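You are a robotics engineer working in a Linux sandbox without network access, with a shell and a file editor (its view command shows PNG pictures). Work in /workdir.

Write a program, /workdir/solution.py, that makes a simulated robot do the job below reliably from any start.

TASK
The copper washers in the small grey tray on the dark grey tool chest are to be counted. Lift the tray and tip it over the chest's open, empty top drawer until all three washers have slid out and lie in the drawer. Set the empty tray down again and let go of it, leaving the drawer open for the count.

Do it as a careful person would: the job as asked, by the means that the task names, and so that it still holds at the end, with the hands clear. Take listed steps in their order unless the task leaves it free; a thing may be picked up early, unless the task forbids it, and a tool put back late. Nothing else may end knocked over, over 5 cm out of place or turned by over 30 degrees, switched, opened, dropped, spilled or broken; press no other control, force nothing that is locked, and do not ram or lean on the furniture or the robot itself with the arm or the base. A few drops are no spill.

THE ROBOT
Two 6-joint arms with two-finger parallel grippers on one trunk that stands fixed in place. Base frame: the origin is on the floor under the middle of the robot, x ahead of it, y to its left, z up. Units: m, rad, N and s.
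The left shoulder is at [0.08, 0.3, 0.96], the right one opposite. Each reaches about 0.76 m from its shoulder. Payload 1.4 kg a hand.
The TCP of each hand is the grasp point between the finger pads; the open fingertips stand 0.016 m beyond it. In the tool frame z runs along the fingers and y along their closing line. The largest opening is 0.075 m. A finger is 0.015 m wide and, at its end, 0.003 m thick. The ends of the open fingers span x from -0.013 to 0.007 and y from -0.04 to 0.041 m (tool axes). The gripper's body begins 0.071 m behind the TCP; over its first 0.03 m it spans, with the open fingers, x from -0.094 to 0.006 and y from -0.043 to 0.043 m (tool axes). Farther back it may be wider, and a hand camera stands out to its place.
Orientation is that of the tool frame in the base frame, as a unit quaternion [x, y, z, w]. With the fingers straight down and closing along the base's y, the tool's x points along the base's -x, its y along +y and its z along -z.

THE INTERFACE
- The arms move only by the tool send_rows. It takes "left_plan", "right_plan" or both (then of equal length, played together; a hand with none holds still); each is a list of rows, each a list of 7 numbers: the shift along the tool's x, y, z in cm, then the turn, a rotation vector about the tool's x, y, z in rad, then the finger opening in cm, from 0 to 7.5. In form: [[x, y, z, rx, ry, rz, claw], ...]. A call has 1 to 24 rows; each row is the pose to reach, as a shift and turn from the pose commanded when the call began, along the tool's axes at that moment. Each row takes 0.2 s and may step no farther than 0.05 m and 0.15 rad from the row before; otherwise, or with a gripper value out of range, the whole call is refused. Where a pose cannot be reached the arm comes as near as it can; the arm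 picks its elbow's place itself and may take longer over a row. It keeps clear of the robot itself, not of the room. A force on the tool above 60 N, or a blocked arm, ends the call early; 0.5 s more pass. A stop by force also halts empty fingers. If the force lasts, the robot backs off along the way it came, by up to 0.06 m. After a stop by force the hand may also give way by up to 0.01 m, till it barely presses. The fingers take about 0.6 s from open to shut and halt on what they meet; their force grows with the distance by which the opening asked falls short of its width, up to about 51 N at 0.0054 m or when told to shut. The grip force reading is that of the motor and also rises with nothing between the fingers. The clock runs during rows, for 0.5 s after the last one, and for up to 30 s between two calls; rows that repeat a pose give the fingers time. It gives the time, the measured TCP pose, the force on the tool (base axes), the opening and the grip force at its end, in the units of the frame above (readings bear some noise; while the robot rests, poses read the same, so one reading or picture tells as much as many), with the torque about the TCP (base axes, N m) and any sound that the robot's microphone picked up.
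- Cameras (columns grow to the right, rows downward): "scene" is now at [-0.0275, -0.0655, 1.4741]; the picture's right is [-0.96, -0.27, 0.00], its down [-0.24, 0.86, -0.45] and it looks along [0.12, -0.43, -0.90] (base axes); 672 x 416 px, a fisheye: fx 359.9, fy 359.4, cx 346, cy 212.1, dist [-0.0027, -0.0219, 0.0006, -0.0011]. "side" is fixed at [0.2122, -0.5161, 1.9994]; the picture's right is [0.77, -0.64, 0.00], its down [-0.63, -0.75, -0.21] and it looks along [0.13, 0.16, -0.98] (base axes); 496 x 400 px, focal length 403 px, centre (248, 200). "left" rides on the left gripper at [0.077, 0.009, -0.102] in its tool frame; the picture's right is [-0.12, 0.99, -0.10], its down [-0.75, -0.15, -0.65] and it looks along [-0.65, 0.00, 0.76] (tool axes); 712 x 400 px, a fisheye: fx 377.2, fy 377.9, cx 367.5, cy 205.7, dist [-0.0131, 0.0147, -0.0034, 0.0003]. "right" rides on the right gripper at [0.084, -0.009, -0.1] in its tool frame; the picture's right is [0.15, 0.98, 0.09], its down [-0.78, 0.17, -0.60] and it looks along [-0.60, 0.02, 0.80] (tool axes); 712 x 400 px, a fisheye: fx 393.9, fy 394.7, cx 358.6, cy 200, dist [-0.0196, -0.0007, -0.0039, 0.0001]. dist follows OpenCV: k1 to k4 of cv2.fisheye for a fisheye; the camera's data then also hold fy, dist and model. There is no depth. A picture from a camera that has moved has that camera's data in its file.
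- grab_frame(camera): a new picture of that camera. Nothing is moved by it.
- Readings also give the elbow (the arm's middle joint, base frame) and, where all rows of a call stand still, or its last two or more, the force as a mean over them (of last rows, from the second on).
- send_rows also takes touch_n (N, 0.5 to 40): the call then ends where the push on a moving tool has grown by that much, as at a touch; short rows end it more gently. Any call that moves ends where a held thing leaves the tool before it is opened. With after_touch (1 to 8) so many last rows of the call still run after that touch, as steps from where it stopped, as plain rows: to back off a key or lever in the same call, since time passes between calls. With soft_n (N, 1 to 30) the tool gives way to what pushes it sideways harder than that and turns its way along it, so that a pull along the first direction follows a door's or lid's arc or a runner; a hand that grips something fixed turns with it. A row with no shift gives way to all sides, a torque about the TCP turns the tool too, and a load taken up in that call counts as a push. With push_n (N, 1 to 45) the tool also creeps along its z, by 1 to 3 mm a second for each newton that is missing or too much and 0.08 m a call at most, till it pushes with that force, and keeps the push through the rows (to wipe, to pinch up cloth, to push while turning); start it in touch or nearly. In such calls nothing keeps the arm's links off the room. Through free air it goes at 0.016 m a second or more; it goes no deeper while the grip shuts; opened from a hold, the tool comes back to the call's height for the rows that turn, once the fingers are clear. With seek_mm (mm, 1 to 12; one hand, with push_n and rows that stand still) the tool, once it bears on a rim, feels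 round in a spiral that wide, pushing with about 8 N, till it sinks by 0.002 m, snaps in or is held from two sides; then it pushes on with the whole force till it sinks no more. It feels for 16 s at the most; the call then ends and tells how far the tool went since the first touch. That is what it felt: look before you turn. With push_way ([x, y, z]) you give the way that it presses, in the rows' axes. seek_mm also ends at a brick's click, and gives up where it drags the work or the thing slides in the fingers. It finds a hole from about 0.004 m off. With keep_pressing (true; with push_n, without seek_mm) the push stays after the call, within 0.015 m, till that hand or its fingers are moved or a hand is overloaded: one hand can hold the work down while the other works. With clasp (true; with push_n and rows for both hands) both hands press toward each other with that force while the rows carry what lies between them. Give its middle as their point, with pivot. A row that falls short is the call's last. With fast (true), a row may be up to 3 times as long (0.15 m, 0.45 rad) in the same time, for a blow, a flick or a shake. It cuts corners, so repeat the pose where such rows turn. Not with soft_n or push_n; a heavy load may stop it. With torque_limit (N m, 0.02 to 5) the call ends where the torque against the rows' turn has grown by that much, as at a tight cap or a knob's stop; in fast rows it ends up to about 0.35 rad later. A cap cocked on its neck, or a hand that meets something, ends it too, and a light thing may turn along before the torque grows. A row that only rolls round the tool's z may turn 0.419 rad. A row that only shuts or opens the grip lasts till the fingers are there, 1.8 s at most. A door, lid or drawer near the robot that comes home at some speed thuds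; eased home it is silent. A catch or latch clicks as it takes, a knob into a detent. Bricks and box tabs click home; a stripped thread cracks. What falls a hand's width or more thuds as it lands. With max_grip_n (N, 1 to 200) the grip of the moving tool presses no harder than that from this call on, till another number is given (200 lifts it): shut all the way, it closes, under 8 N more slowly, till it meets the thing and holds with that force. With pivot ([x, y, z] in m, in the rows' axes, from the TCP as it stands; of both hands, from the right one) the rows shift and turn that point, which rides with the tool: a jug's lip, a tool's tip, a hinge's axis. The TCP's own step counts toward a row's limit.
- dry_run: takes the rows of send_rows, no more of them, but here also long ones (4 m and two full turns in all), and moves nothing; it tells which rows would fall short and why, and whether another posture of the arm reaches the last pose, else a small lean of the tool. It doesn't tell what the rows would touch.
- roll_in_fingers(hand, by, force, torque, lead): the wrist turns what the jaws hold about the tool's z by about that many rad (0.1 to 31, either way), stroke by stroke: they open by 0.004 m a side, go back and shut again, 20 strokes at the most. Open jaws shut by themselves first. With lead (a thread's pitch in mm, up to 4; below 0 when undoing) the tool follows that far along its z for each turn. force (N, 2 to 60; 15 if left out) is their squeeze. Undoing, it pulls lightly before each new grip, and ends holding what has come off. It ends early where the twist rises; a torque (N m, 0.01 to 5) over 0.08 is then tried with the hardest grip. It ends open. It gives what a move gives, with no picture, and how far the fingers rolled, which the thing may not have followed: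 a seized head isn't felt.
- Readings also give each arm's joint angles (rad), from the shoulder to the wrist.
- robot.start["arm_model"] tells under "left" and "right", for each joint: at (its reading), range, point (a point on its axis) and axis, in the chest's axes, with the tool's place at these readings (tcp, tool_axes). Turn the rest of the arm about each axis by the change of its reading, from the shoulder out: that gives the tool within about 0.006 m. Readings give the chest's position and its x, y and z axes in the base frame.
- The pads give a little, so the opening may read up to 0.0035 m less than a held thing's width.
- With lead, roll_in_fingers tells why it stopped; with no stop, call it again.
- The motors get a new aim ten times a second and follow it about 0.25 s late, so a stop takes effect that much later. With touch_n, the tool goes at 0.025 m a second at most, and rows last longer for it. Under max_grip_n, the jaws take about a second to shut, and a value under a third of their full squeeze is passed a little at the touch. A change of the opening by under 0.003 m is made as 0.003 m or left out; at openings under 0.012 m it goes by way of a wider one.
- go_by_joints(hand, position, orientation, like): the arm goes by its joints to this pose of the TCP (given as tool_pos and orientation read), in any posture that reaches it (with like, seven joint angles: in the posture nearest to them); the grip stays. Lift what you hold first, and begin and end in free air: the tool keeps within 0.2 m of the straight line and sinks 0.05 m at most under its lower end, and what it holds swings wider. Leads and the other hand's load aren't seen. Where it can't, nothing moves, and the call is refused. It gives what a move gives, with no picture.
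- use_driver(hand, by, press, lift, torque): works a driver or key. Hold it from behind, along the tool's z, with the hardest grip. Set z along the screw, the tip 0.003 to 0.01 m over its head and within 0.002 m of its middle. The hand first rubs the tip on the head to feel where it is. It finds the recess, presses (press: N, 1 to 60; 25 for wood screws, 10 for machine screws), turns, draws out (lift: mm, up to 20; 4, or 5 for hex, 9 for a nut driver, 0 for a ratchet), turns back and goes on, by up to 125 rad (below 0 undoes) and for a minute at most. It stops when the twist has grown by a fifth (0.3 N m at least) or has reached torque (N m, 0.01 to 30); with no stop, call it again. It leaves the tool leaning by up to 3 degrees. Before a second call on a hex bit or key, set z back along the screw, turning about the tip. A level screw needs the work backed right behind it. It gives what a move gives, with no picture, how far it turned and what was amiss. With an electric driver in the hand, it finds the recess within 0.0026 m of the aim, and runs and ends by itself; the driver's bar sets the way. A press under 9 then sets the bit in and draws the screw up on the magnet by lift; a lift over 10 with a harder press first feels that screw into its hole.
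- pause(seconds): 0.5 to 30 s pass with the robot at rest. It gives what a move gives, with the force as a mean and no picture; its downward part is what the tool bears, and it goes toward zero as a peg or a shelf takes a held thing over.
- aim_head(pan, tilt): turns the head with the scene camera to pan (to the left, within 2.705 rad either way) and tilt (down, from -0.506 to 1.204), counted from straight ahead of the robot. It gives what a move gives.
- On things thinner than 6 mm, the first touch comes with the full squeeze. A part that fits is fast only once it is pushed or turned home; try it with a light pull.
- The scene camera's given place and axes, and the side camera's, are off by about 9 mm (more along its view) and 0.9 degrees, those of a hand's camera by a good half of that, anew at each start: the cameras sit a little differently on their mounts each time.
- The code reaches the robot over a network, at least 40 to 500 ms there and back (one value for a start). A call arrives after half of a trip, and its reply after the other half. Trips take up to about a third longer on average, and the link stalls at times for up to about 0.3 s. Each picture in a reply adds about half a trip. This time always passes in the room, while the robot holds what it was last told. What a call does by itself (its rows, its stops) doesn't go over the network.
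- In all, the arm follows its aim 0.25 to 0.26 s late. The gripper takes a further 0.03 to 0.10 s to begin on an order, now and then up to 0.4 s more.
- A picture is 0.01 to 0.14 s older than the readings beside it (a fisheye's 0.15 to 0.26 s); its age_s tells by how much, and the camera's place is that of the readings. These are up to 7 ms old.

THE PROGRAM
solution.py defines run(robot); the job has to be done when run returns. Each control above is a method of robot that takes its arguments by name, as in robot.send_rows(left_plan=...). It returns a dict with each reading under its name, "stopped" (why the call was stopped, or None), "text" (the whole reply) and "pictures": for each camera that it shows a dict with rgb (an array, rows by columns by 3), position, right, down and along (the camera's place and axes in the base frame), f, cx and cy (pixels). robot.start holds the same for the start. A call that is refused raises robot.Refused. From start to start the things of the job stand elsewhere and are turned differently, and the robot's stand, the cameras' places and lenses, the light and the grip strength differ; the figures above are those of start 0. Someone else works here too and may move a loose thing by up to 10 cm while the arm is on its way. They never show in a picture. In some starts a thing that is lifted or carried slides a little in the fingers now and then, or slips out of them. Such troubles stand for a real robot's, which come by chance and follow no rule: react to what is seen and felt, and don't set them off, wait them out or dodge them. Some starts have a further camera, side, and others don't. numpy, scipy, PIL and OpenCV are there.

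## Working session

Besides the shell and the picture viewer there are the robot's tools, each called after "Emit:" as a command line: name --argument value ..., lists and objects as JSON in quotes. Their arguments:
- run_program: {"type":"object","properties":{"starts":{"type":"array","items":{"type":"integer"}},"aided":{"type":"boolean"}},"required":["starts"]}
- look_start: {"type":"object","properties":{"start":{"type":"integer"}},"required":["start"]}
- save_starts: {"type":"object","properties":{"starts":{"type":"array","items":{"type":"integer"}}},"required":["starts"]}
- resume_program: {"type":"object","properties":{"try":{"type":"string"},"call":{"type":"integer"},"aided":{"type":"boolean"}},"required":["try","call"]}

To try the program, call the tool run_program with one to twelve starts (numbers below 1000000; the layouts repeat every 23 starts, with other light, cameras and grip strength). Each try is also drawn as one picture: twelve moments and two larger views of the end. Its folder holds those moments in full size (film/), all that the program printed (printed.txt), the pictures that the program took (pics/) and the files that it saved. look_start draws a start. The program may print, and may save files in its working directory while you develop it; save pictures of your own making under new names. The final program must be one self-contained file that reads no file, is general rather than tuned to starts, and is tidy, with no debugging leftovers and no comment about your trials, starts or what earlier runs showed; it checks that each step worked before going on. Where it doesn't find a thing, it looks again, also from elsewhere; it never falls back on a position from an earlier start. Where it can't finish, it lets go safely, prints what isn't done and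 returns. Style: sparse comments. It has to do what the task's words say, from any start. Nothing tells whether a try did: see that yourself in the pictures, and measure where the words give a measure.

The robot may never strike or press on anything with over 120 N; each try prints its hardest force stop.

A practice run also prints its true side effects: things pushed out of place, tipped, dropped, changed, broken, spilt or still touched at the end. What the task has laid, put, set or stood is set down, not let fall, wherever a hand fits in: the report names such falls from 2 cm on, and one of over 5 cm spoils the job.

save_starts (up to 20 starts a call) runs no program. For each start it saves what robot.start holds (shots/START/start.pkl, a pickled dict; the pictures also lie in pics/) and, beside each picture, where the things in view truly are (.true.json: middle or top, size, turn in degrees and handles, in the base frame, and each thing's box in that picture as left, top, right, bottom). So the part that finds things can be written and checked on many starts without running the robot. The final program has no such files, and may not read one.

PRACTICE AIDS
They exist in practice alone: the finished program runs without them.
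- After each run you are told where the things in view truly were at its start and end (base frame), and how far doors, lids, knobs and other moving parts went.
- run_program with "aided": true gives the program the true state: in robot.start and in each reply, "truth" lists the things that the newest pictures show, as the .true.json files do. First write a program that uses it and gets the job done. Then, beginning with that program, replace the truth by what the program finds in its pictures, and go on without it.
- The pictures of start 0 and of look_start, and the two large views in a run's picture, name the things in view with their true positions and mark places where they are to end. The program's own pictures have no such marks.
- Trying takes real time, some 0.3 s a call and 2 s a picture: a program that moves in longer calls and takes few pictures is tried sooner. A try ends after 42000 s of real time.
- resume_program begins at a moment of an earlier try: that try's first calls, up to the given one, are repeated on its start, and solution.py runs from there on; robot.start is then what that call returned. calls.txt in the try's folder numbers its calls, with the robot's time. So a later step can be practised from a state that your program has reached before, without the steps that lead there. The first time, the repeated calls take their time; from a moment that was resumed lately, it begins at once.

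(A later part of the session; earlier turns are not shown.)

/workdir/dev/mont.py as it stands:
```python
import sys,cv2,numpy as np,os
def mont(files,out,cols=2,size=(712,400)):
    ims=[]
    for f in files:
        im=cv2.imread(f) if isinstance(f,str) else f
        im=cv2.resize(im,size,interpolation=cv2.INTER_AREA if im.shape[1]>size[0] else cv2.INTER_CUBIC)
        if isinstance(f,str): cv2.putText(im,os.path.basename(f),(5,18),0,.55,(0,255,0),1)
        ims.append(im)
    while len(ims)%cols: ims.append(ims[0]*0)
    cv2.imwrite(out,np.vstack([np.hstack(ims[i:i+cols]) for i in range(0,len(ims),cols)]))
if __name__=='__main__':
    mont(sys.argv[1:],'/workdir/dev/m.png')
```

Emit:
run_program --starts '[0,1,2,4,5,8,11,20]' --aided true

```text
start 0: the program ran to its end; ended at 25 s after 21 calls; force stops 0; side effects: none; picture: runs/008_start0/film.png
truly, at the start (base frame, m): bolt tray middle [0.303, -0.782, 0.858], turned -90.0 degrees; grey chest first drawer inside top [0.324, -0.59, 0.692], turned -158.0 degrees; sealing washer middle [0.303, -0.762, 0.849], turned -90.0 degrees; sealing washer middle [0.321, -0.802, 0.849], turned -90.0 degrees; sealing washer middle [0.283, -0.802, 0.849], turned -90.0 degrees; grey chest first drawer middle [0.309, -0.552, 0.718], slid to 0.262 (shut 0.0, open 0.312)
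truly, at the end (base frame, m): bolt tray middle [0.253, -0.727, 0.858], turned -84.0 degrees; grey chest first drawer inside top [0.324, -0.59, 0.692], turned -158.0 degrees; sealing washer middle [0.282, -0.696, 0.849], turned -87.0 degrees; sealing washer middle [0.273, -0.727, 0.849], turned 105.0 degrees; sealing washer middle [0.247, -0.746, 0.849], turned -79.0 degrees; grey chest first drawer middle [0.309, -0.552, 0.718], slid to 0.262 (shut 0.0, open 0.312); paste tin middle [0.547, -0.74, 0.903], turned -144.0 degrees; grey chest second drawer middle [0.39, -0.751, 0.618], slid to 0.0472 (shut 0.0, open 0.312); wax tub middle [0.556, -0.899, 0.888], turned -173.0 degrees
truly, parts that move: grey chest first drawer slides from 0 (shut) to 312 (open) mm: 262 at the start, 262 to 262 on the way, 262 at the end; grey chest second drawer slides from 0 (shut) to 312 (open) mm: 47.2 at the start, 47.2 to 47.2 on the way, 47.2 at the end; grey chest third drawer slides from 0 (shut) to 312 (open) mm: 37.7 at the start, 37.7 to 37.7 on the way, 37.7 at the end
survey 6.5 [0.303, -0.782, 0.858] -90.0 0 rel [ 503. -521.  -69.] 0.0751 [0.849, 0.849, 0.849]
far 12.5 [0.303, -0.782, 0.858] -90.0 0 rel [-49.  -0. 175.] 0.0751 [0.849, 0.849, 0.849]
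alpha 59.99999999999999 spare 0.2065681776197752
above 16.2 [0.303, -0.782, 0.858] -90.0 0 rel [34. 50. 59.] 0.0296 [0.849, 0.849, 0.849]
at 18.8 [0.303, -0.782, 0.858] -90.0 0 rel [-7. 48. 31.] 0.0296 [0.849, 0.849, 0.849]
shut 20.4 [0.293, -0.781, 0.858] -87.0 0 rel [-7. 38. 30.] 0.0022 [0.849, 0.849, 0.849]
lift 22.2 [0.29, -0.774, 0.889] -87.0 3 rel [-6. 39. 31.] 0.0022 [0.881, 0.879, 0.879]
STOP 24.2 stopped in row 5 (right hand): the held thing left the tool; the commanded pose is now the measured one 0.0
out 24.2 [0.253, -0.727, 0.858] -84.0 0 rel [25. 35. 88.] 0.0 [0.849, 0.849, 0.849]
outs 24.2 [0.253, -0.727, 0.858] -84.0 0 rel [25. 35. 88.] 0.0 [0.849, 0.849, 0.849]

start 1: the program ran to its end; ended at 77 s after 53 calls; force stops 0; side effects: none; picture: runs/008_start1/film.png
truly, at the start (base frame, m): bolt tray middle [0.411, 0.751, 0.861], turned 45.0 degrees; grey chest first drawer inside top [0.271, 0.607, 0.695], turned -23.0 degrees; sealing washer middle [0.397, 0.737, 0.852], turned 45.0 degrees; sealing washer middle [0.413, 0.778, 0.852], turned 45.0 degrees; sealing washer middle [0.44, 0.751, 0.852], turned 45.0 degrees; grey chest first drawer middle [0.255, 0.569, 0.721], slid to 0.2718 (shut 0.0, open 0.312); paste tin middle [0.26, 0.86, 0.906], turned -76.0 degrees; balance weight middle [0.65, -0.266, 0.792], turned -33.0 degrees; balancer main switch middle [0.599, -0.344, 0.646], turned to 0.0 degrees (shut 0.0, open 90.0); grey chest second drawer middle [0.363, 0.819, 0.621], slid to 0.0 (shut 0.0, open 0.312); balance weight middle [0.751, -0.332, 0.792], turned -33.0 degrees; pliers middle [0.81, -0.203, 0.791], turned 37.0 degrees; wax tub middle [0.285, 1.046, 0.891], turned 16.0 degrees; grey chest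 third drawer middle [0.363, 0.819, 0.521], slid to 0.0 (shut 0.0, open 0.312)
truly, at the end (base frame, m): bolt tray middle [0.415, 0.756, 0.861], turned 43.0 degrees; grey chest first drawer inside top [0.271, 0.607, 0.695], turned -23.0 degrees; sealing washer middle [0.29, 0.556, 0.697], turned 118.0 degrees; sealing washer middle [0.327, 0.531, 0.697], turned -56.0 degrees; sealing washer middle [0.312, 0.597, 0.697], turned -52.0 degrees
truly, parts that move: grey chest first drawer slides from 0 (shut) to 312 (open) mm: 271.8 at the start, 271.8 to 271.8 on the way, 271.8 at the end; balancer main switch turns from 0 (shut) to 90 (open) degrees: 0 at the start, 0 to 0 on the way, 0 at the end; grey chest second drawer slides from 0 (shut) to 312 (open) mm: 0 at the start, 0 to 0 on the way, 0 at the end; grey chest third drawer slides from 0 (shut) to 312 (open) mm: 0 at the start, 0 to 0 on the way, 0 at the end
survey 9.6 [0.411, 0.751, 0.861] 45.0 0 rel [402. 573. -30.] 0.0749 [0.852, 0.852, 0.852]
far 16.2 [0.411, 0.751, 0.861] 45.0 0 rel [-48.  -1. 177.] 0.0749 [0.852, 0.852, 0.852]
alpha 59.99999999999999 spare 0.17743152447446164
above 21.1 [0.411, 0.751, 0.861] 45.0 0 rel [35. 50. 52.] 0.0304 [0.852, 0.852, 0.852]
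at 24.2 [0.411, 0.751, 0.861] 45.0 0 rel [-5. 48. 30.] 0.0304 [0.852, 0.852, 0.852]
shut 26.4 [0.411, 0.751, 0.862] 44.0 1 rel [-6. 48. 30.] 0.0024 [0.853, 0.853, 0.852]
lift 29.9 [0.41, 0.749, 0.897] 44.0 1 rel [-4. 47. 30.] 0.0024 [0.888, 0.888, 0.887]
out 32.8 [0.343, 0.592, 0.912] 44.0 3 rel [-9. 48. 30.] 0.0024 [0.903, 0.902, 0.901]
outs 32.8 [0.343, 0.592, 0.912] 44.0 3 rel [-9. 48. 30.] 0.0024 [0.903, 0.902, 0.901]
cost 2.3 0.04 [45. 41. 36. 29.]
100 [(0.804, 97), (0.769, 97), (0.749, 97), (0.773, 97)]
108 [(0.804, 105), (0.702, 159), (0.699, 171), (0.708, 140)]
116 [(0.799, 113), (0.697, 180), (0.697, 180), (0.697, 180)]
124 [(0.794, 120), (0.697, 180), (0.697, 180), (0.697, 180)]
tipped 46.3 [0.313, 0.505, 0.794] 10.0 120 rel [-12.  51.  36.] 0.0024 [0.697, 0.697, 0.697]
back 58.0 [0.34, 0.59, 0.904] 44.0 3 rel [-11.  48.  33.] 0.0024 [0.697, 0.697, 0.697]
backs 58.0 [0.34, 0.59, 0.904] 44.0 3 rel [-11.  48.  33.] 0.0024 [0.697, 0.697, 0.697]
down 65.2 [0.416, 0.754, 0.865] 44.0 3 rel [-7. 47. 33.] 0.0024 [0.697, 0.697, 0.697]
endfar 71.2 [0.415, 0.756, 0.861] 43.0 0 rel [-56.   2. 170.] 0.0297 [0.697, 0.697, 0.697]
end 76.2 [0.415, 0.756, 0.861] 43.0 0 rel [402. 578. -32.] 0.0297 [0.697, 0.697, 0.697]

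start 2: the program ran to its end; ended at 59 s after 52 calls; force stops 0; side effects: none; picture: runs/008_start2/film.png
truly, at the start (base frame, m): bolt tray middle [0.681, -0.136, 0.853], turned -5.0 degrees; grey chest first drawer inside top [0.508, -0.113, 0.687], turned -73.0 degrees; sealing washer middle [0.661, -0.134, 0.844], turned -5.0 degrees; sealing washer middle [0.702, -0.119, 0.844], turned -5.0 degrees; sealing washer middle [0.699, -0.157, 0.844], turned -5.0 degrees; grey chest first drawer middle [0.469, -0.125, 0.713], slid to 0.2431 (shut 0.0, open 0.312); paste tin middle [0.614, 0.01, 0.898], turned -50.0 degrees; wax tub middle [0.755, 0.134, 0.883], turned 137.0 degrees; red chest first drawer middle [0.267, 0.72, 0.832], slid to 0.0 (shut 0.0, open 0.328)
truly, at the end (base frame, m): bolt tray middle [0.685, -0.135, 0.853], turned -7.0 degrees; grey chest first drawer inside top [0.508, -0.113, 0.687], turned -73.0 degrees; sealing washer middle [0.456, -0.191, 0.689], turned 107.0 degrees; sealing washer middle [0.465, -0.233, 0.689], turned -130.0 degrees; sealing washer middle [0.518, -0.154, 0.689], turned -56.0 degrees; red chest first drawer middle [0.267, 0.72, 0.832], slid to 0.0 (shut 0.0, open 0.328); rag tub middle [0.401, 0.791, 1.043], turned -30.0 degrees
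truly, parts that move: grey chest first drawer slides from 0 (shut) to 312 (open) mm: 243.1 at the start, 243.1 to 243.1 on the way, 243.1 at the end; red chest first drawer slides from 0 (shut) to 328 (open) mm: 0 at the start, 0 to 0 on the way, 0 at the end; grey chest second drawer slides from 0 (shut) to 312 (open) mm: 0 at the start, 0 to 0 on the way, 0 at the end; grey chest third drawer slides from 0 (shut) to 312 (open) mm: 0 at the start, 0 to 0 on the way, 0 at the end
survey 6.0 [0.681, -0.136, 0.853] -5.0 0 rel [-156.  395.  318.] 0.075 [0.844, 0.844, 0.844]
far 10.6 [0.681, -0.136, 0.853] -5.0 0 rel [-45.   3. 182.] 0.075 [0.844, 0.844, 0.844]
alpha 59.99999999999999 spare 0.11151051415637808
above 14.8 [0.681, -0.136, 0.853] -5.0 0 rel [41. 48. 54.] 0.0304 [0.844, 0.844, 0.844]
at 16.5 [0.681, -0.136, 0.853] -5.0 0 rel [-5. 49. 29.] 0.0304 [0.844, 0.844, 0.844]
shut 18.1 [0.682, -0.133, 0.853] -6.0 0 rel [-5. 52. 30.] 0.0022 [0.844, 0.844, 0.844]
lift 20.8 [0.682, -0.134, 0.888] -6.0 2 rel [-3. 51. 31.] 0.0022 [0.879, 0.877, 0.878]
out 23.2 [0.516, -0.186, 0.901] -6.0 3 rel [-6. 49. 31.] 0.0022 [0.892, 0.89, 0.891]
outs 23.2 [0.516, -0.186, 0.901] -6.0 3 rel [-6. 49. 31.] 0.0022 [0.892, 0.89, 0.891]
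cost 2.4 0.039 [39. 35. 31. 24.]
100 [(0.811, 101), (0.778, 101), (0.757, 101), (0.779, 101)]
108 [(0.813, 109), (0.689, 0), (0.689, 177), (0.689, 180)]
116 [(0.811, 117), (0.689, 0), (0.689, 180), (0.689, 180)]
124 [(0.806, 125), (0.689, 0), (0.689, 180), (0.689, 180)]
tipped 34.7 [0.454, -0.211, 0.806] -28.0 125 rel [-1. 45. 27.] 0.0022 [0.689, 0.689, 0.689]
back 44.9 [0.511, -0.19, 0.894] -6.0 4 rel [-5. 48. 32.] 0.0022 [0.689, 0.689, 0.689]
backs 44.9 [0.511, -0.19, 0.894] -6.0 4 rel [-5. 48. 32.] 0.0022 [0.689, 0.689, 0.689]
down 50.5 [0.685, -0.135, 0.854] -7.0 1 rel [-4. 50. 32.] 0.0022 [0.689, 0.689, 0.689]
endfar 55.5 [0.685, -0.135, 0.853] -7.0 0 rel [-53.  -0. 169.] 0.0304 [0.689, 0.689, 0.689]
end 58.7 [0.685, -0.135, 0.853] -7.0 0 rel [-149.  394.  323.] 0.0304 [0.689, 0.689, 0.689]

start 4: the program crashed; ended at 40 s after 32 calls; force stops 0; side effects: bolt tray tipped; bolt tray is still touched; picture: runs/008_start4/film.png
truly, at the start (base frame, m): bolt tray middle [0.675, -0.04, 0.854], turned 3.0 degrees; grey chest first drawer inside top [0.514, -0.066, 0.688], turned -65.0 degrees; sealing washer middle [0.655, -0.041, 0.844], turned 3.0 degrees; sealing washer middle [0.694, -0.02, 0.844], turned 3.0 degrees; sealing washer middle [0.696, -0.058, 0.844], turned 3.0 degrees; paste tin middle [0.6, 0.209, 0.899], turned -43.0 degrees; grey chest first drawer middle [0.477, -0.083, 0.713], slid to 0.2298 (shut 0.0, open 0.312); wax tub middle [0.817, 0.245, 0.884], turned -64.0 degrees
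truly, at the end (base frame, m): 
truly, parts that move: grey chest first drawer slides from 0 (shut) to 312 (open) mm: 229.8 at the start, 229.8 to 229.8 on the way, 229.8 at the end; red chest first drawer slides from 0 (shut) to 328 (open) mm: 0 at the start, 0 to 0 on the way, 0 at the end; grey chest second drawer slides from 0 (shut) to 312 (open) mm: 51.2 at the start, 51.2 to 51.2 on the way, 51.2 at the end; grey chest third drawer slides from 0 (shut) to 312 (open) mm: 0 at the start, 0 to 0 on the way, 0 at the end
survey 6.6 [0.675, -0.04, 0.854] 3.0 0 rel [-121.  477.  298.] 0.075 [0.844, 0.844, 0.844]
far 11.8 [0.675, -0.04, 0.854] 3.0 0 rel [-42.   2. 179.] 0.075 [0.844, 0.844, 0.844]
alpha 59.99999999999999 spare 0.08604998826044558
above 16.5 [0.675, -0.04, 0.854] 3.0 0 rel [32. 48. 53.] 0.03 [0.844, 0.844, 0.844]
at 19.2 [0.675, -0.04, 0.854] 3.0 0 rel [-6. 48. 31.] 0.03 [0.844, 0.844, 0.844]
shut 21.1 [0.677, -0.039, 0.854] 2.0 0 rel [-6. 49. 32.] 0.0024 [0.844, 0.844, 0.845]
lift 24.2 [0.675, -0.04, 0.889] 1.0 2 rel [-3. 49. 33.] 0.0024 [0.88, 0.879, 0.88]
out 26.8 [0.517, -0.115, 0.898] 1.0 3 rel [-6. 47. 33.] 0.0024 [0.889, 0.887, 0.888]
outs 26.8 [0.517, -0.115, 0.898] 1.0 3 rel [-6. 47. 33.] 0.0024 [0.889, 0.887, 0.888]
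cost 2.5 0.038 [39. 35. 31. 24.]
100 [(0.81, 101), (0.774, 111), (0.754, 111), (0.776, 111)]
108 []
116 []
124 []
Traceback (most recent call last):
  File "solution.py", line 197, in run
    try: job(robot, log)
         ~~~^^^^^^^^^^^^
  File "solution.py", line 263, in job
    look('tipped', hand)
    ~~~~^^^^^^^^^^^^^^^^
  File "solution.py", line 210, in look
    t = [t for t in r['truth'] if t['name'] == 'bolt tray'][0]
        ~~~~~~~~~~~~~~~~~~~~~~~~~~~~~~~~~~~~~~~~~~~~~~~~~~~^^^
IndexError: list index out of range

start 5: the program ran to its end; ended at 58 s after 54 calls; force stops 0; side effects: none; picture: runs/008_start5/film.png
truly, at the start (base frame, m): bolt tray middle [0.705, -0.095, 0.846], turned 6.0 degrees; grey chest first drawer inside top [0.547, -0.051, 0.68], turned -62.0 degrees; sealing washer middle [0.686, -0.097, 0.837], turned 6.0 degrees; sealing washer middle [0.723, -0.075, 0.837], turned 6.0 degrees; sealing washer middle [0.727, -0.112, 0.837], turned 6.0 degrees; paste tin middle [0.624, 0.118, 0.891], turned -82.0 degrees; grey chest first drawer middle [0.511, -0.07, 0.706], slid to 0.22 (shut 0.0, open 0.312)
truly, at the end (base frame, m): bolt tray middle [0.712, -0.097, 0.846], turned 6.0 degrees; grey chest first drawer inside top [0.547, -0.051, 0.68], turned -62.0 degrees; sealing washer middle [0.425, -0.096, 0.682], turned 27.0 degrees; sealing washer middle [0.487, -0.095, 0.682], turned -51.0 degrees; sealing washer middle [0.475, -0.044, 0.682], turned -79.0 degrees; rag tub middle [0.251, 0.805, 1.036], turned -19.0 degrees; red chest first drawer middle [0.133, 0.71, 0.825], slid to 0.0 (shut 0.0, open 0.328)
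truly, parts that move: grey chest first drawer slides from 0 (shut) to 312 (open) mm: 220 at the start, 220 to 220 on the way, 220 at the end; red chest first drawer slides from 0 (shut) to 328 (open) mm: 0 at the start, 0 to 0 on the way, 0 at the end; grey chest second drawer slides from 0 (shut) to 312 (open) mm: 0 at the start, 0 to 0 on the way, 0 at the end; grey chest third drawer slides from 0 (shut) to 312 (open) mm: 0 at the start, 0 to 0 on the way, 0 at the end
survey 5.3 [0.705, -0.095, 0.846] 6.0 0 rel [-155.  443.  326.] 0.075 [0.837, 0.837, 0.837]
far 10.0 [0.705, -0.095, 0.846] 6.0 0 rel [-55.   1. 184.] 0.075 [0.837, 0.837, 0.837]
alpha 59.99999999999999 spare 0.07815230086863284
above 14.2 [0.705, -0.095, 0.846] 6.0 0 rel [34. 49. 54.] 0.0301 [0.837, 0.837, 0.837]
at 17.2 [0.705, -0.095, 0.846] 6.0 0 rel [-8. 48. 30.] 0.0301 [0.837, 0.837, 0.837]
shut 18.6 [0.705, -0.095, 0.847] 6.0 0 rel [-9. 49. 29.] 0.0025 [0.837, 0.837, 0.837]
lift 21.4 [0.704, -0.096, 0.88] 6.0 1 rel [-7. 49. 31.] 0.0025 [0.871, 0.87, 0.87]
out 23.7 [0.546, -0.175, 0.884] 6.0 4 rel [-9. 50. 29.] 0.0025 [0.876, 0.873, 0.873]
outs 23.7 [0.546, -0.175, 0.884] 6.0 4 rel [-9. 50. 29.] 0.0025 [0.876, 0.873, 0.873]
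cost 3.0 0.037 [37. 33. 28. 26.]
100 [(0.788, 99), (0.754, 99), (0.732, 99), (0.752, 99)]
108 [(0.787, 107), (0.684, 7), (0.683, 176), (0.685, 11)]
116 [(0.783, 114), (0.682, 0), (0.682, 180), (0.682, 0)]
124 [(0.779, 122), (0.682, 0), (0.682, 180), (0.682, 0)]
tipped 34.8 [0.504, -0.151, 0.779] -19.0 122 rel [-8. 53. 41.] 0.0025 [0.682, 0.682, 0.682]
back 44.6 [0.545, -0.176, 0.88] 6.0 6 rel [-7. 50. 32.] 0.0025 [0.682, 0.682, 0.682]
backs 44.6 [0.545, -0.176, 0.88] 6.0 6 rel [-7. 50. 32.] 0.0025 [0.682, 0.682, 0.682]
down 49.8 [0.713, -0.097, 0.852] 6.0 4 rel [-5. 47. 33.] 0.0025 [0.682, 0.682, 0.682]
endfar 54.6 [0.712, -0.097, 0.846] 6.0 0 rel [-66.   1. 174.] 0.0295 [0.682, 0.682, 0.682]
end 57.9 [0.712, -0.097, 0.846] 6.0 0 rel [-154.  441.  335.] 0.0295 [0.682, 0.682, 0.682]

start 8: the program ran to its end; ended at 71 s after 54 calls; force stops 0; side effects: none; picture: runs/008_start8/film.png
truly, at the start (base frame, m): bolt tray middle [0.346, 0.708, 0.859], turned 89.0 degrees; grey chest first drawer inside top [0.355, 0.493, 0.693], turned 21.0 degrees; sealing washer middle [0.345, 0.688, 0.849], turned 89.0 degrees; sealing washer middle [0.328, 0.728, 0.849], turned 89.0 degrees; sealing washer middle [0.366, 0.728, 0.849], turned 89.0 degrees; paste tin middle [0.092, 0.602, 0.904], turned 9.0 degrees; wax tub middle [0.068, 0.855, 0.889], turned 44.0 degrees; grey chest first drawer middle [0.37, 0.455, 0.718], slid to 0.2863 (shut 0.0, open 0.312)
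truly, at the end (base frame, m): bolt tray middle [0.353, 0.704, 0.859], turned 87.0 degrees; grey chest first drawer inside top [0.355, 0.493, 0.693], turned 21.0 degrees; sealing washer middle [0.254, 0.44, 0.694], turned 119.0 degrees; sealing washer middle [0.308, 0.451, 0.694], turned 147.0 degrees; sealing washer middle [0.264, 0.393, 0.694], turned 145.0 degrees
truly, parts that move: grey chest first drawer slides from 0 (shut) to 312 (open) mm: 286.3 at the start, 286.3 to 286.3 on the way, 286.3 at the end; grey chest third drawer slides from 0 (shut) to 312 (open) mm: 0 at the start, 0 to 0 on the way, 0 at the end
survey 8.9 [0.346, 0.708, 0.859] 89.0 0 rel [425. 494. -34.] 0.075 [0.849, 0.849, 0.849]
far 14.3 [0.346, 0.708, 0.859] 89.0 0 rel [-45.  -2. 170.] 0.075 [0.849, 0.849, 0.849]
alpha 59.99999999999999 spare 0.16263126139149925
above 18.9 [0.346, 0.708, 0.859] 89.0 0 rel [38. 51. 53.] 0.0304 [0.849, 0.849, 0.849]
at 23.1 [0.344, 0.707, 0.859] 89.0 0 rel [ 0. 53. 30.] 0.0304 [0.849, 0.849, 0.849]
shut 24.8 [0.354, 0.703, 0.86] 90.0 1 rel [-1. 42. 26.] 0.0022 [0.85, 0.85, 0.85]
lift 26.9 [0.351, 0.7, 0.894] 90.0 3 rel [ 1. 43. 27.] 0.0022 [0.885, 0.885, 0.883]
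out 29.1 [0.408, 0.547, 0.918] 90.0 1 rel [-6. 46. 29.] 0.0022 [0.909, 0.909, 0.908]
outs 29.1 [0.408, 0.547, 0.918] 90.0 1 rel [-6. 46. 29.] 0.0022 [0.909, 0.909, 0.908]
cost 7.8 0.034 [ 6.  6. 11. 14.]
100 [(0.802, 98), (0.739, 167), (0.735, 167), (0.736, 147)]
108 [(0.796, 105), (0.694, 180), (0.694, 180), (0.694, 180)]
116 [(0.795, 112), (0.694, 180), (0.694, 180), (0.694, 180)]
124 [(0.795, 119), (0.694, 180), (0.694, 180), (0.694, 180)]
tipped 42.9 [0.366, 0.481, 0.795] 107.0 119 rel [-17.  54.  32.] 0.0022 [0.694, 0.694, 0.694]
back 55.3 [0.409, 0.547, 0.921] 89.0 2 rel [-7. 46. 28.] 0.0022 [0.694, 0.694, 0.694]
backs 55.3 [0.409, 0.547, 0.921] 89.0 2 rel [-7. 46. 28.] 0.0022 [0.694, 0.694, 0.694]
down 60.9 [0.357, 0.706, 0.86] 90.0 1 rel [ 1. 42. 26.] 0.0022 [0.694, 0.694, 0.694]
endfar 66.3 [0.353, 0.704, 0.859] 87.0 0 rel [-43.  -9. 173.] 0.0302 [0.694, 0.694, 0.694]
end 70.3 [0.353, 0.704, 0.859] 87.0 0 rel [408. 501. -32.] 0.0302 [0.694, 0.694, 0.694]

start 11: the program ran to its end; ended at 70 s after 54 calls; force stops 0; side effects: none; picture: runs/008_start11/film.png
truly, at the start (base frame, m): bolt tray middle [0.765, -0.228, 0.86], turned -40.0 degrees; grey chest first drawer inside top [0.683, -0.087, 0.694], turned -108.0 degrees; sealing washer middle [0.75, -0.215, 0.851], turned -40.0 degrees; sealing washer middle [0.792, -0.227, 0.851], turned -40.0 degrees; sealing washer middle [0.767, -0.256, 0.851], turned -40.0 degrees; grey chest first drawer middle [0.644, -0.075, 0.72], slid to 0.22 (shut 0.0, open 0.312)
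truly, at the end (base frame, m): bolt tray middle [0.762, -0.224, 0.86], turned -40.0 degrees; grey chest first drawer inside top [0.683, -0.087, 0.694], turned -108.0 degrees; sealing washer middle [0.581, -0.181, 0.696], turned -102.0 degrees; sealing washer middle [0.539, -0.198, 0.696], turned -99.0 degrees; sealing washer middle [0.595, -0.215, 0.696], turned -97.0 degrees; shop rag middle [0.248, -0.817, 0.926], its own corners [[0.222, -0.674, 0.926], [0.114, -0.862, 0.926], [0.27, -0.953, 0.926], [0.377, -0.765, 0.926]], 100% lying open
truly, parts that move: grey chest first drawer slides from 0 (shut) to 312 (open) mm: 220 at the start, 220 to 220 on the way, 220 at the end; grey chest second drawer slides from 0 (shut) to 312 (open) mm: 0 at the start, 0 to 0 on the way, 0 at the end; grey chest third drawer slides from 0 (shut) to 312 (open) mm: 46.9 at the start, 46.9 to 46.9 on the way, 46.9 at the end
survey 6.7 [0.765, -0.228, 0.86] -40.0 0 rel [-265.  338.  367.] 0.075 [0.851, 0.851, 0.851]
far 11.3 [0.765, -0.228, 0.86] -40.0 0 rel [-86.   6. 204.] 0.075 [0.851, 0.851, 0.851]
alpha 59.99999999999999 spare 0.009861830515484948
above 16.8 [0.765, -0.228, 0.86] -40.0 0 rel [26. 51. 51.] 0.0302 [0.851, 0.851, 0.851]
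at 21.9 [0.761, -0.228, 0.86] -40.0 0 rel [ 5. 43. 31.] 0.0302 [0.851, 0.851, 0.851]
shut 23.6 [0.762, -0.224, 0.861] -41.0 0 rel [ 4. 49. 29.] 0.0024 [0.851, 0.851, 0.851]
lift 26.4 [0.751, -0.224, 0.899] -41.0 3 rel [13. 46. 27.] 0.0026 [0.889, 0.9, 0.888]
out 28.8 [0.605, -0.185, 0.903] -41.0 4 rel [-4. 46. 43.] 0.0024 [0.892, 0.902, 0.891]
outs 28.8 [0.605, -0.185, 0.903] -41.0 4 rel [-4. 46. 43.] 0.0024 [0.892, 0.902, 0.891]
cost 11.3 0.019 [41. 42. 46. 46.]
100 [(0.809, 101), (0.704, 144), (0.717, 55), (0.72, 138)]
108 [(0.814, 109), (0.696, 180), (0.696, 0), (0.696, 180)]
116 [(0.809, 117), (0.696, 180), (0.696, 0), (0.696, 180)]
124 [(0.805, 125), (0.696, 180), (0.696, 0), (0.696, 180)]
tipped 41.5 [0.582, -0.208, 0.805] -34.0 125 rel [-11.  46.  44.] 0.0024 [0.696, 0.696, 0.696]
back 52.5 [0.607, -0.179, 0.903] -41.0 5 rel [-1. 47. 44.] 0.0024 [0.696, 0.696, 0.696]
backs 52.5 [0.607, -0.179, 0.903] -41.0 5 rel [-1. 47. 44.] 0.0024 [0.696, 0.696, 0.696]
down 59.3 [0.765, -0.223, 0.863] -41.0 2 rel [11. 49. 32.] 0.0024 [0.696, 0.696, 0.696]
endfar 66.0 [0.762, -0.224, 0.86] -40.0 0 rel [-86.   4. 201.] 0.0304 [0.696, 0.696, 0.696]
end 69.2 [0.762, -0.224, 0.86] -40.0 0 rel [-247.  343.  374.] 0.0304 [0.696, 0.696, 0.696]

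start 20: the program ran to its end; ended at 30 s after 24 calls; force stops 0; side effects: none; picture: runs/008_start20/film.png
truly, at the start (base frame, m): bolt tray middle [0.373, 0.72, 0.864], turned 44.0 degrees; grey chest first drawer inside top [0.269, 0.608, 0.698], turned -24.0 degrees; sealing washer middle [0.359, 0.706, 0.854], turned 44.0 degrees; sealing washer middle [0.375, 0.746, 0.854], turned 44.0 degrees; sealing washer middle [0.402, 0.719, 0.854], turned 44.0 degrees; grey chest first drawer middle [0.252, 0.57, 0.723], slid to 0.22 (shut 0.0, open 0.312); paste tin middle [0.221, 0.832, 0.897], turned -45.0 degrees; balance weight middle [0.625, -0.314, 0.795], turned -34.0 degrees; grey chest second drawer middle [0.34, 0.772, 0.623], slid to 0.0 (shut 0.0, open 0.312); balance weight middle [0.725, -0.38, 0.795], turned -34.0 degrees; pliers middle [0.784, -0.252, 0.794], turned 36.0 degrees; grey chest third drawer middle [0.34, 0.772, 0.523], slid to 0.0 (shut 0.0, open 0.312); wax tub middle [0.246, 1.028, 0.894], turned -17.0 degrees
truly, at the end (base frame, m): bolt tray middle [0.355, 0.655, 0.864], turned 47.0 degrees; grey chest first drawer inside top [0.269, 0.608, 0.698], turned -24.0 degrees; sealing washer middle [0.344, 0.641, 0.854], turned 86.0 degrees; sealing washer middle [0.345, 0.68, 0.854], turned 50.0 degrees; sealing washer middle [0.375, 0.661, 0.854], turned 51.0 degrees; grey chest first drawer middle [0.252, 0.57, 0.723], slid to 0.22 (shut 0.0, open 0.312); paste tin middle [0.221, 0.832, 0.897], turned -45.0 degrees; grey chest second drawer middle [0.34, 0.772, 0.623], slid to 0.0 (shut 0.0, open 0.312)
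truly, parts that move: grey chest first drawer slides from 0 (shut) to 312 (open) mm: 220 at the start, 220 to 220 on the way, 220 at the end; grey chest second drawer slides from 0 (shut) to 312 (open) mm: 0 at the start, 0 to 0 on the way, 0 at the end; grey chest third drawer slides from 0 (shut) to 312 (open) mm: 0 at the start, 0 to 0 on the way, 0 at the end
survey 8.7 [0.373, 0.72, 0.864] 44.0 0 rel [407. 525. -37.] 0.0749 [0.854, 0.854, 0.854]
far 14.3 [0.373, 0.72, 0.864] 44.0 0 rel [-47.  -0. 175.] 0.0749 [0.854, 0.854, 0.854]
alpha 59.99999999999999 spare 0.2245142693444807
above 17.6 [0.373, 0.72, 0.864] 44.0 0 rel [33. 47. 60.] 0.0296 [0.854, 0.854, 0.854]
at 21.9 [0.373, 0.72, 0.864] 44.0 0 rel [-2. 49. 29.] 0.0296 [0.854, 0.854, 0.854]
shut 23.5 [0.378, 0.716, 0.865] 45.0 1 rel [-1. 40. 31.] 0.0027 [0.856, 0.855, 0.856]
lift 26.8 [0.378, 0.713, 0.895] 44.0 4 rel [ 3. 39. 33.] 0.0027 [0.886, 0.884, 0.886]
STOP 29.1 stopped in row 5 (left hand): the held thing left the tool; the commanded pose is now the measured one 0.0
out 29.1 [0.355, 0.655, 0.864] 47.0 0 rel [47. 44. 85.] 0.0 [0.854, 0.854, 0.854]
outs 29.1 [0.355, 0.655, 0.864] 47.0 0 rel [47. 44. 85.] 0.0 [0.854, 0.854, 0.854]
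```

```bash
cd /workdir; D=runs/008_start4; tail -8 $D/calls.txt; ls $D/film; F=($(ls $D/film/*)); python3 dev/mont.py ${F[9]} ${F[11]} $(ls $D/pics/*right.png | tail -1) $(ls runs/008_start11/pics/*right.png | sed -n '7p')
```

```text
25 32.0 s send_rows
26 33.5 s send_rows
27 35.0 s send_rows
28 36.1 s send_rows
29 37.4 s send_rows
30 38.5 s send_rows
31 39.6 s send_rows
32 39.8 s grab_frame
00_0s.png
01_7s.png
02_8s.png
03_8s.png
04_14s.png
05_19s.png
06_24s.png
07_27s.png
08_34s.png
09_34s.png
10_40s.png
11_40s.png
```

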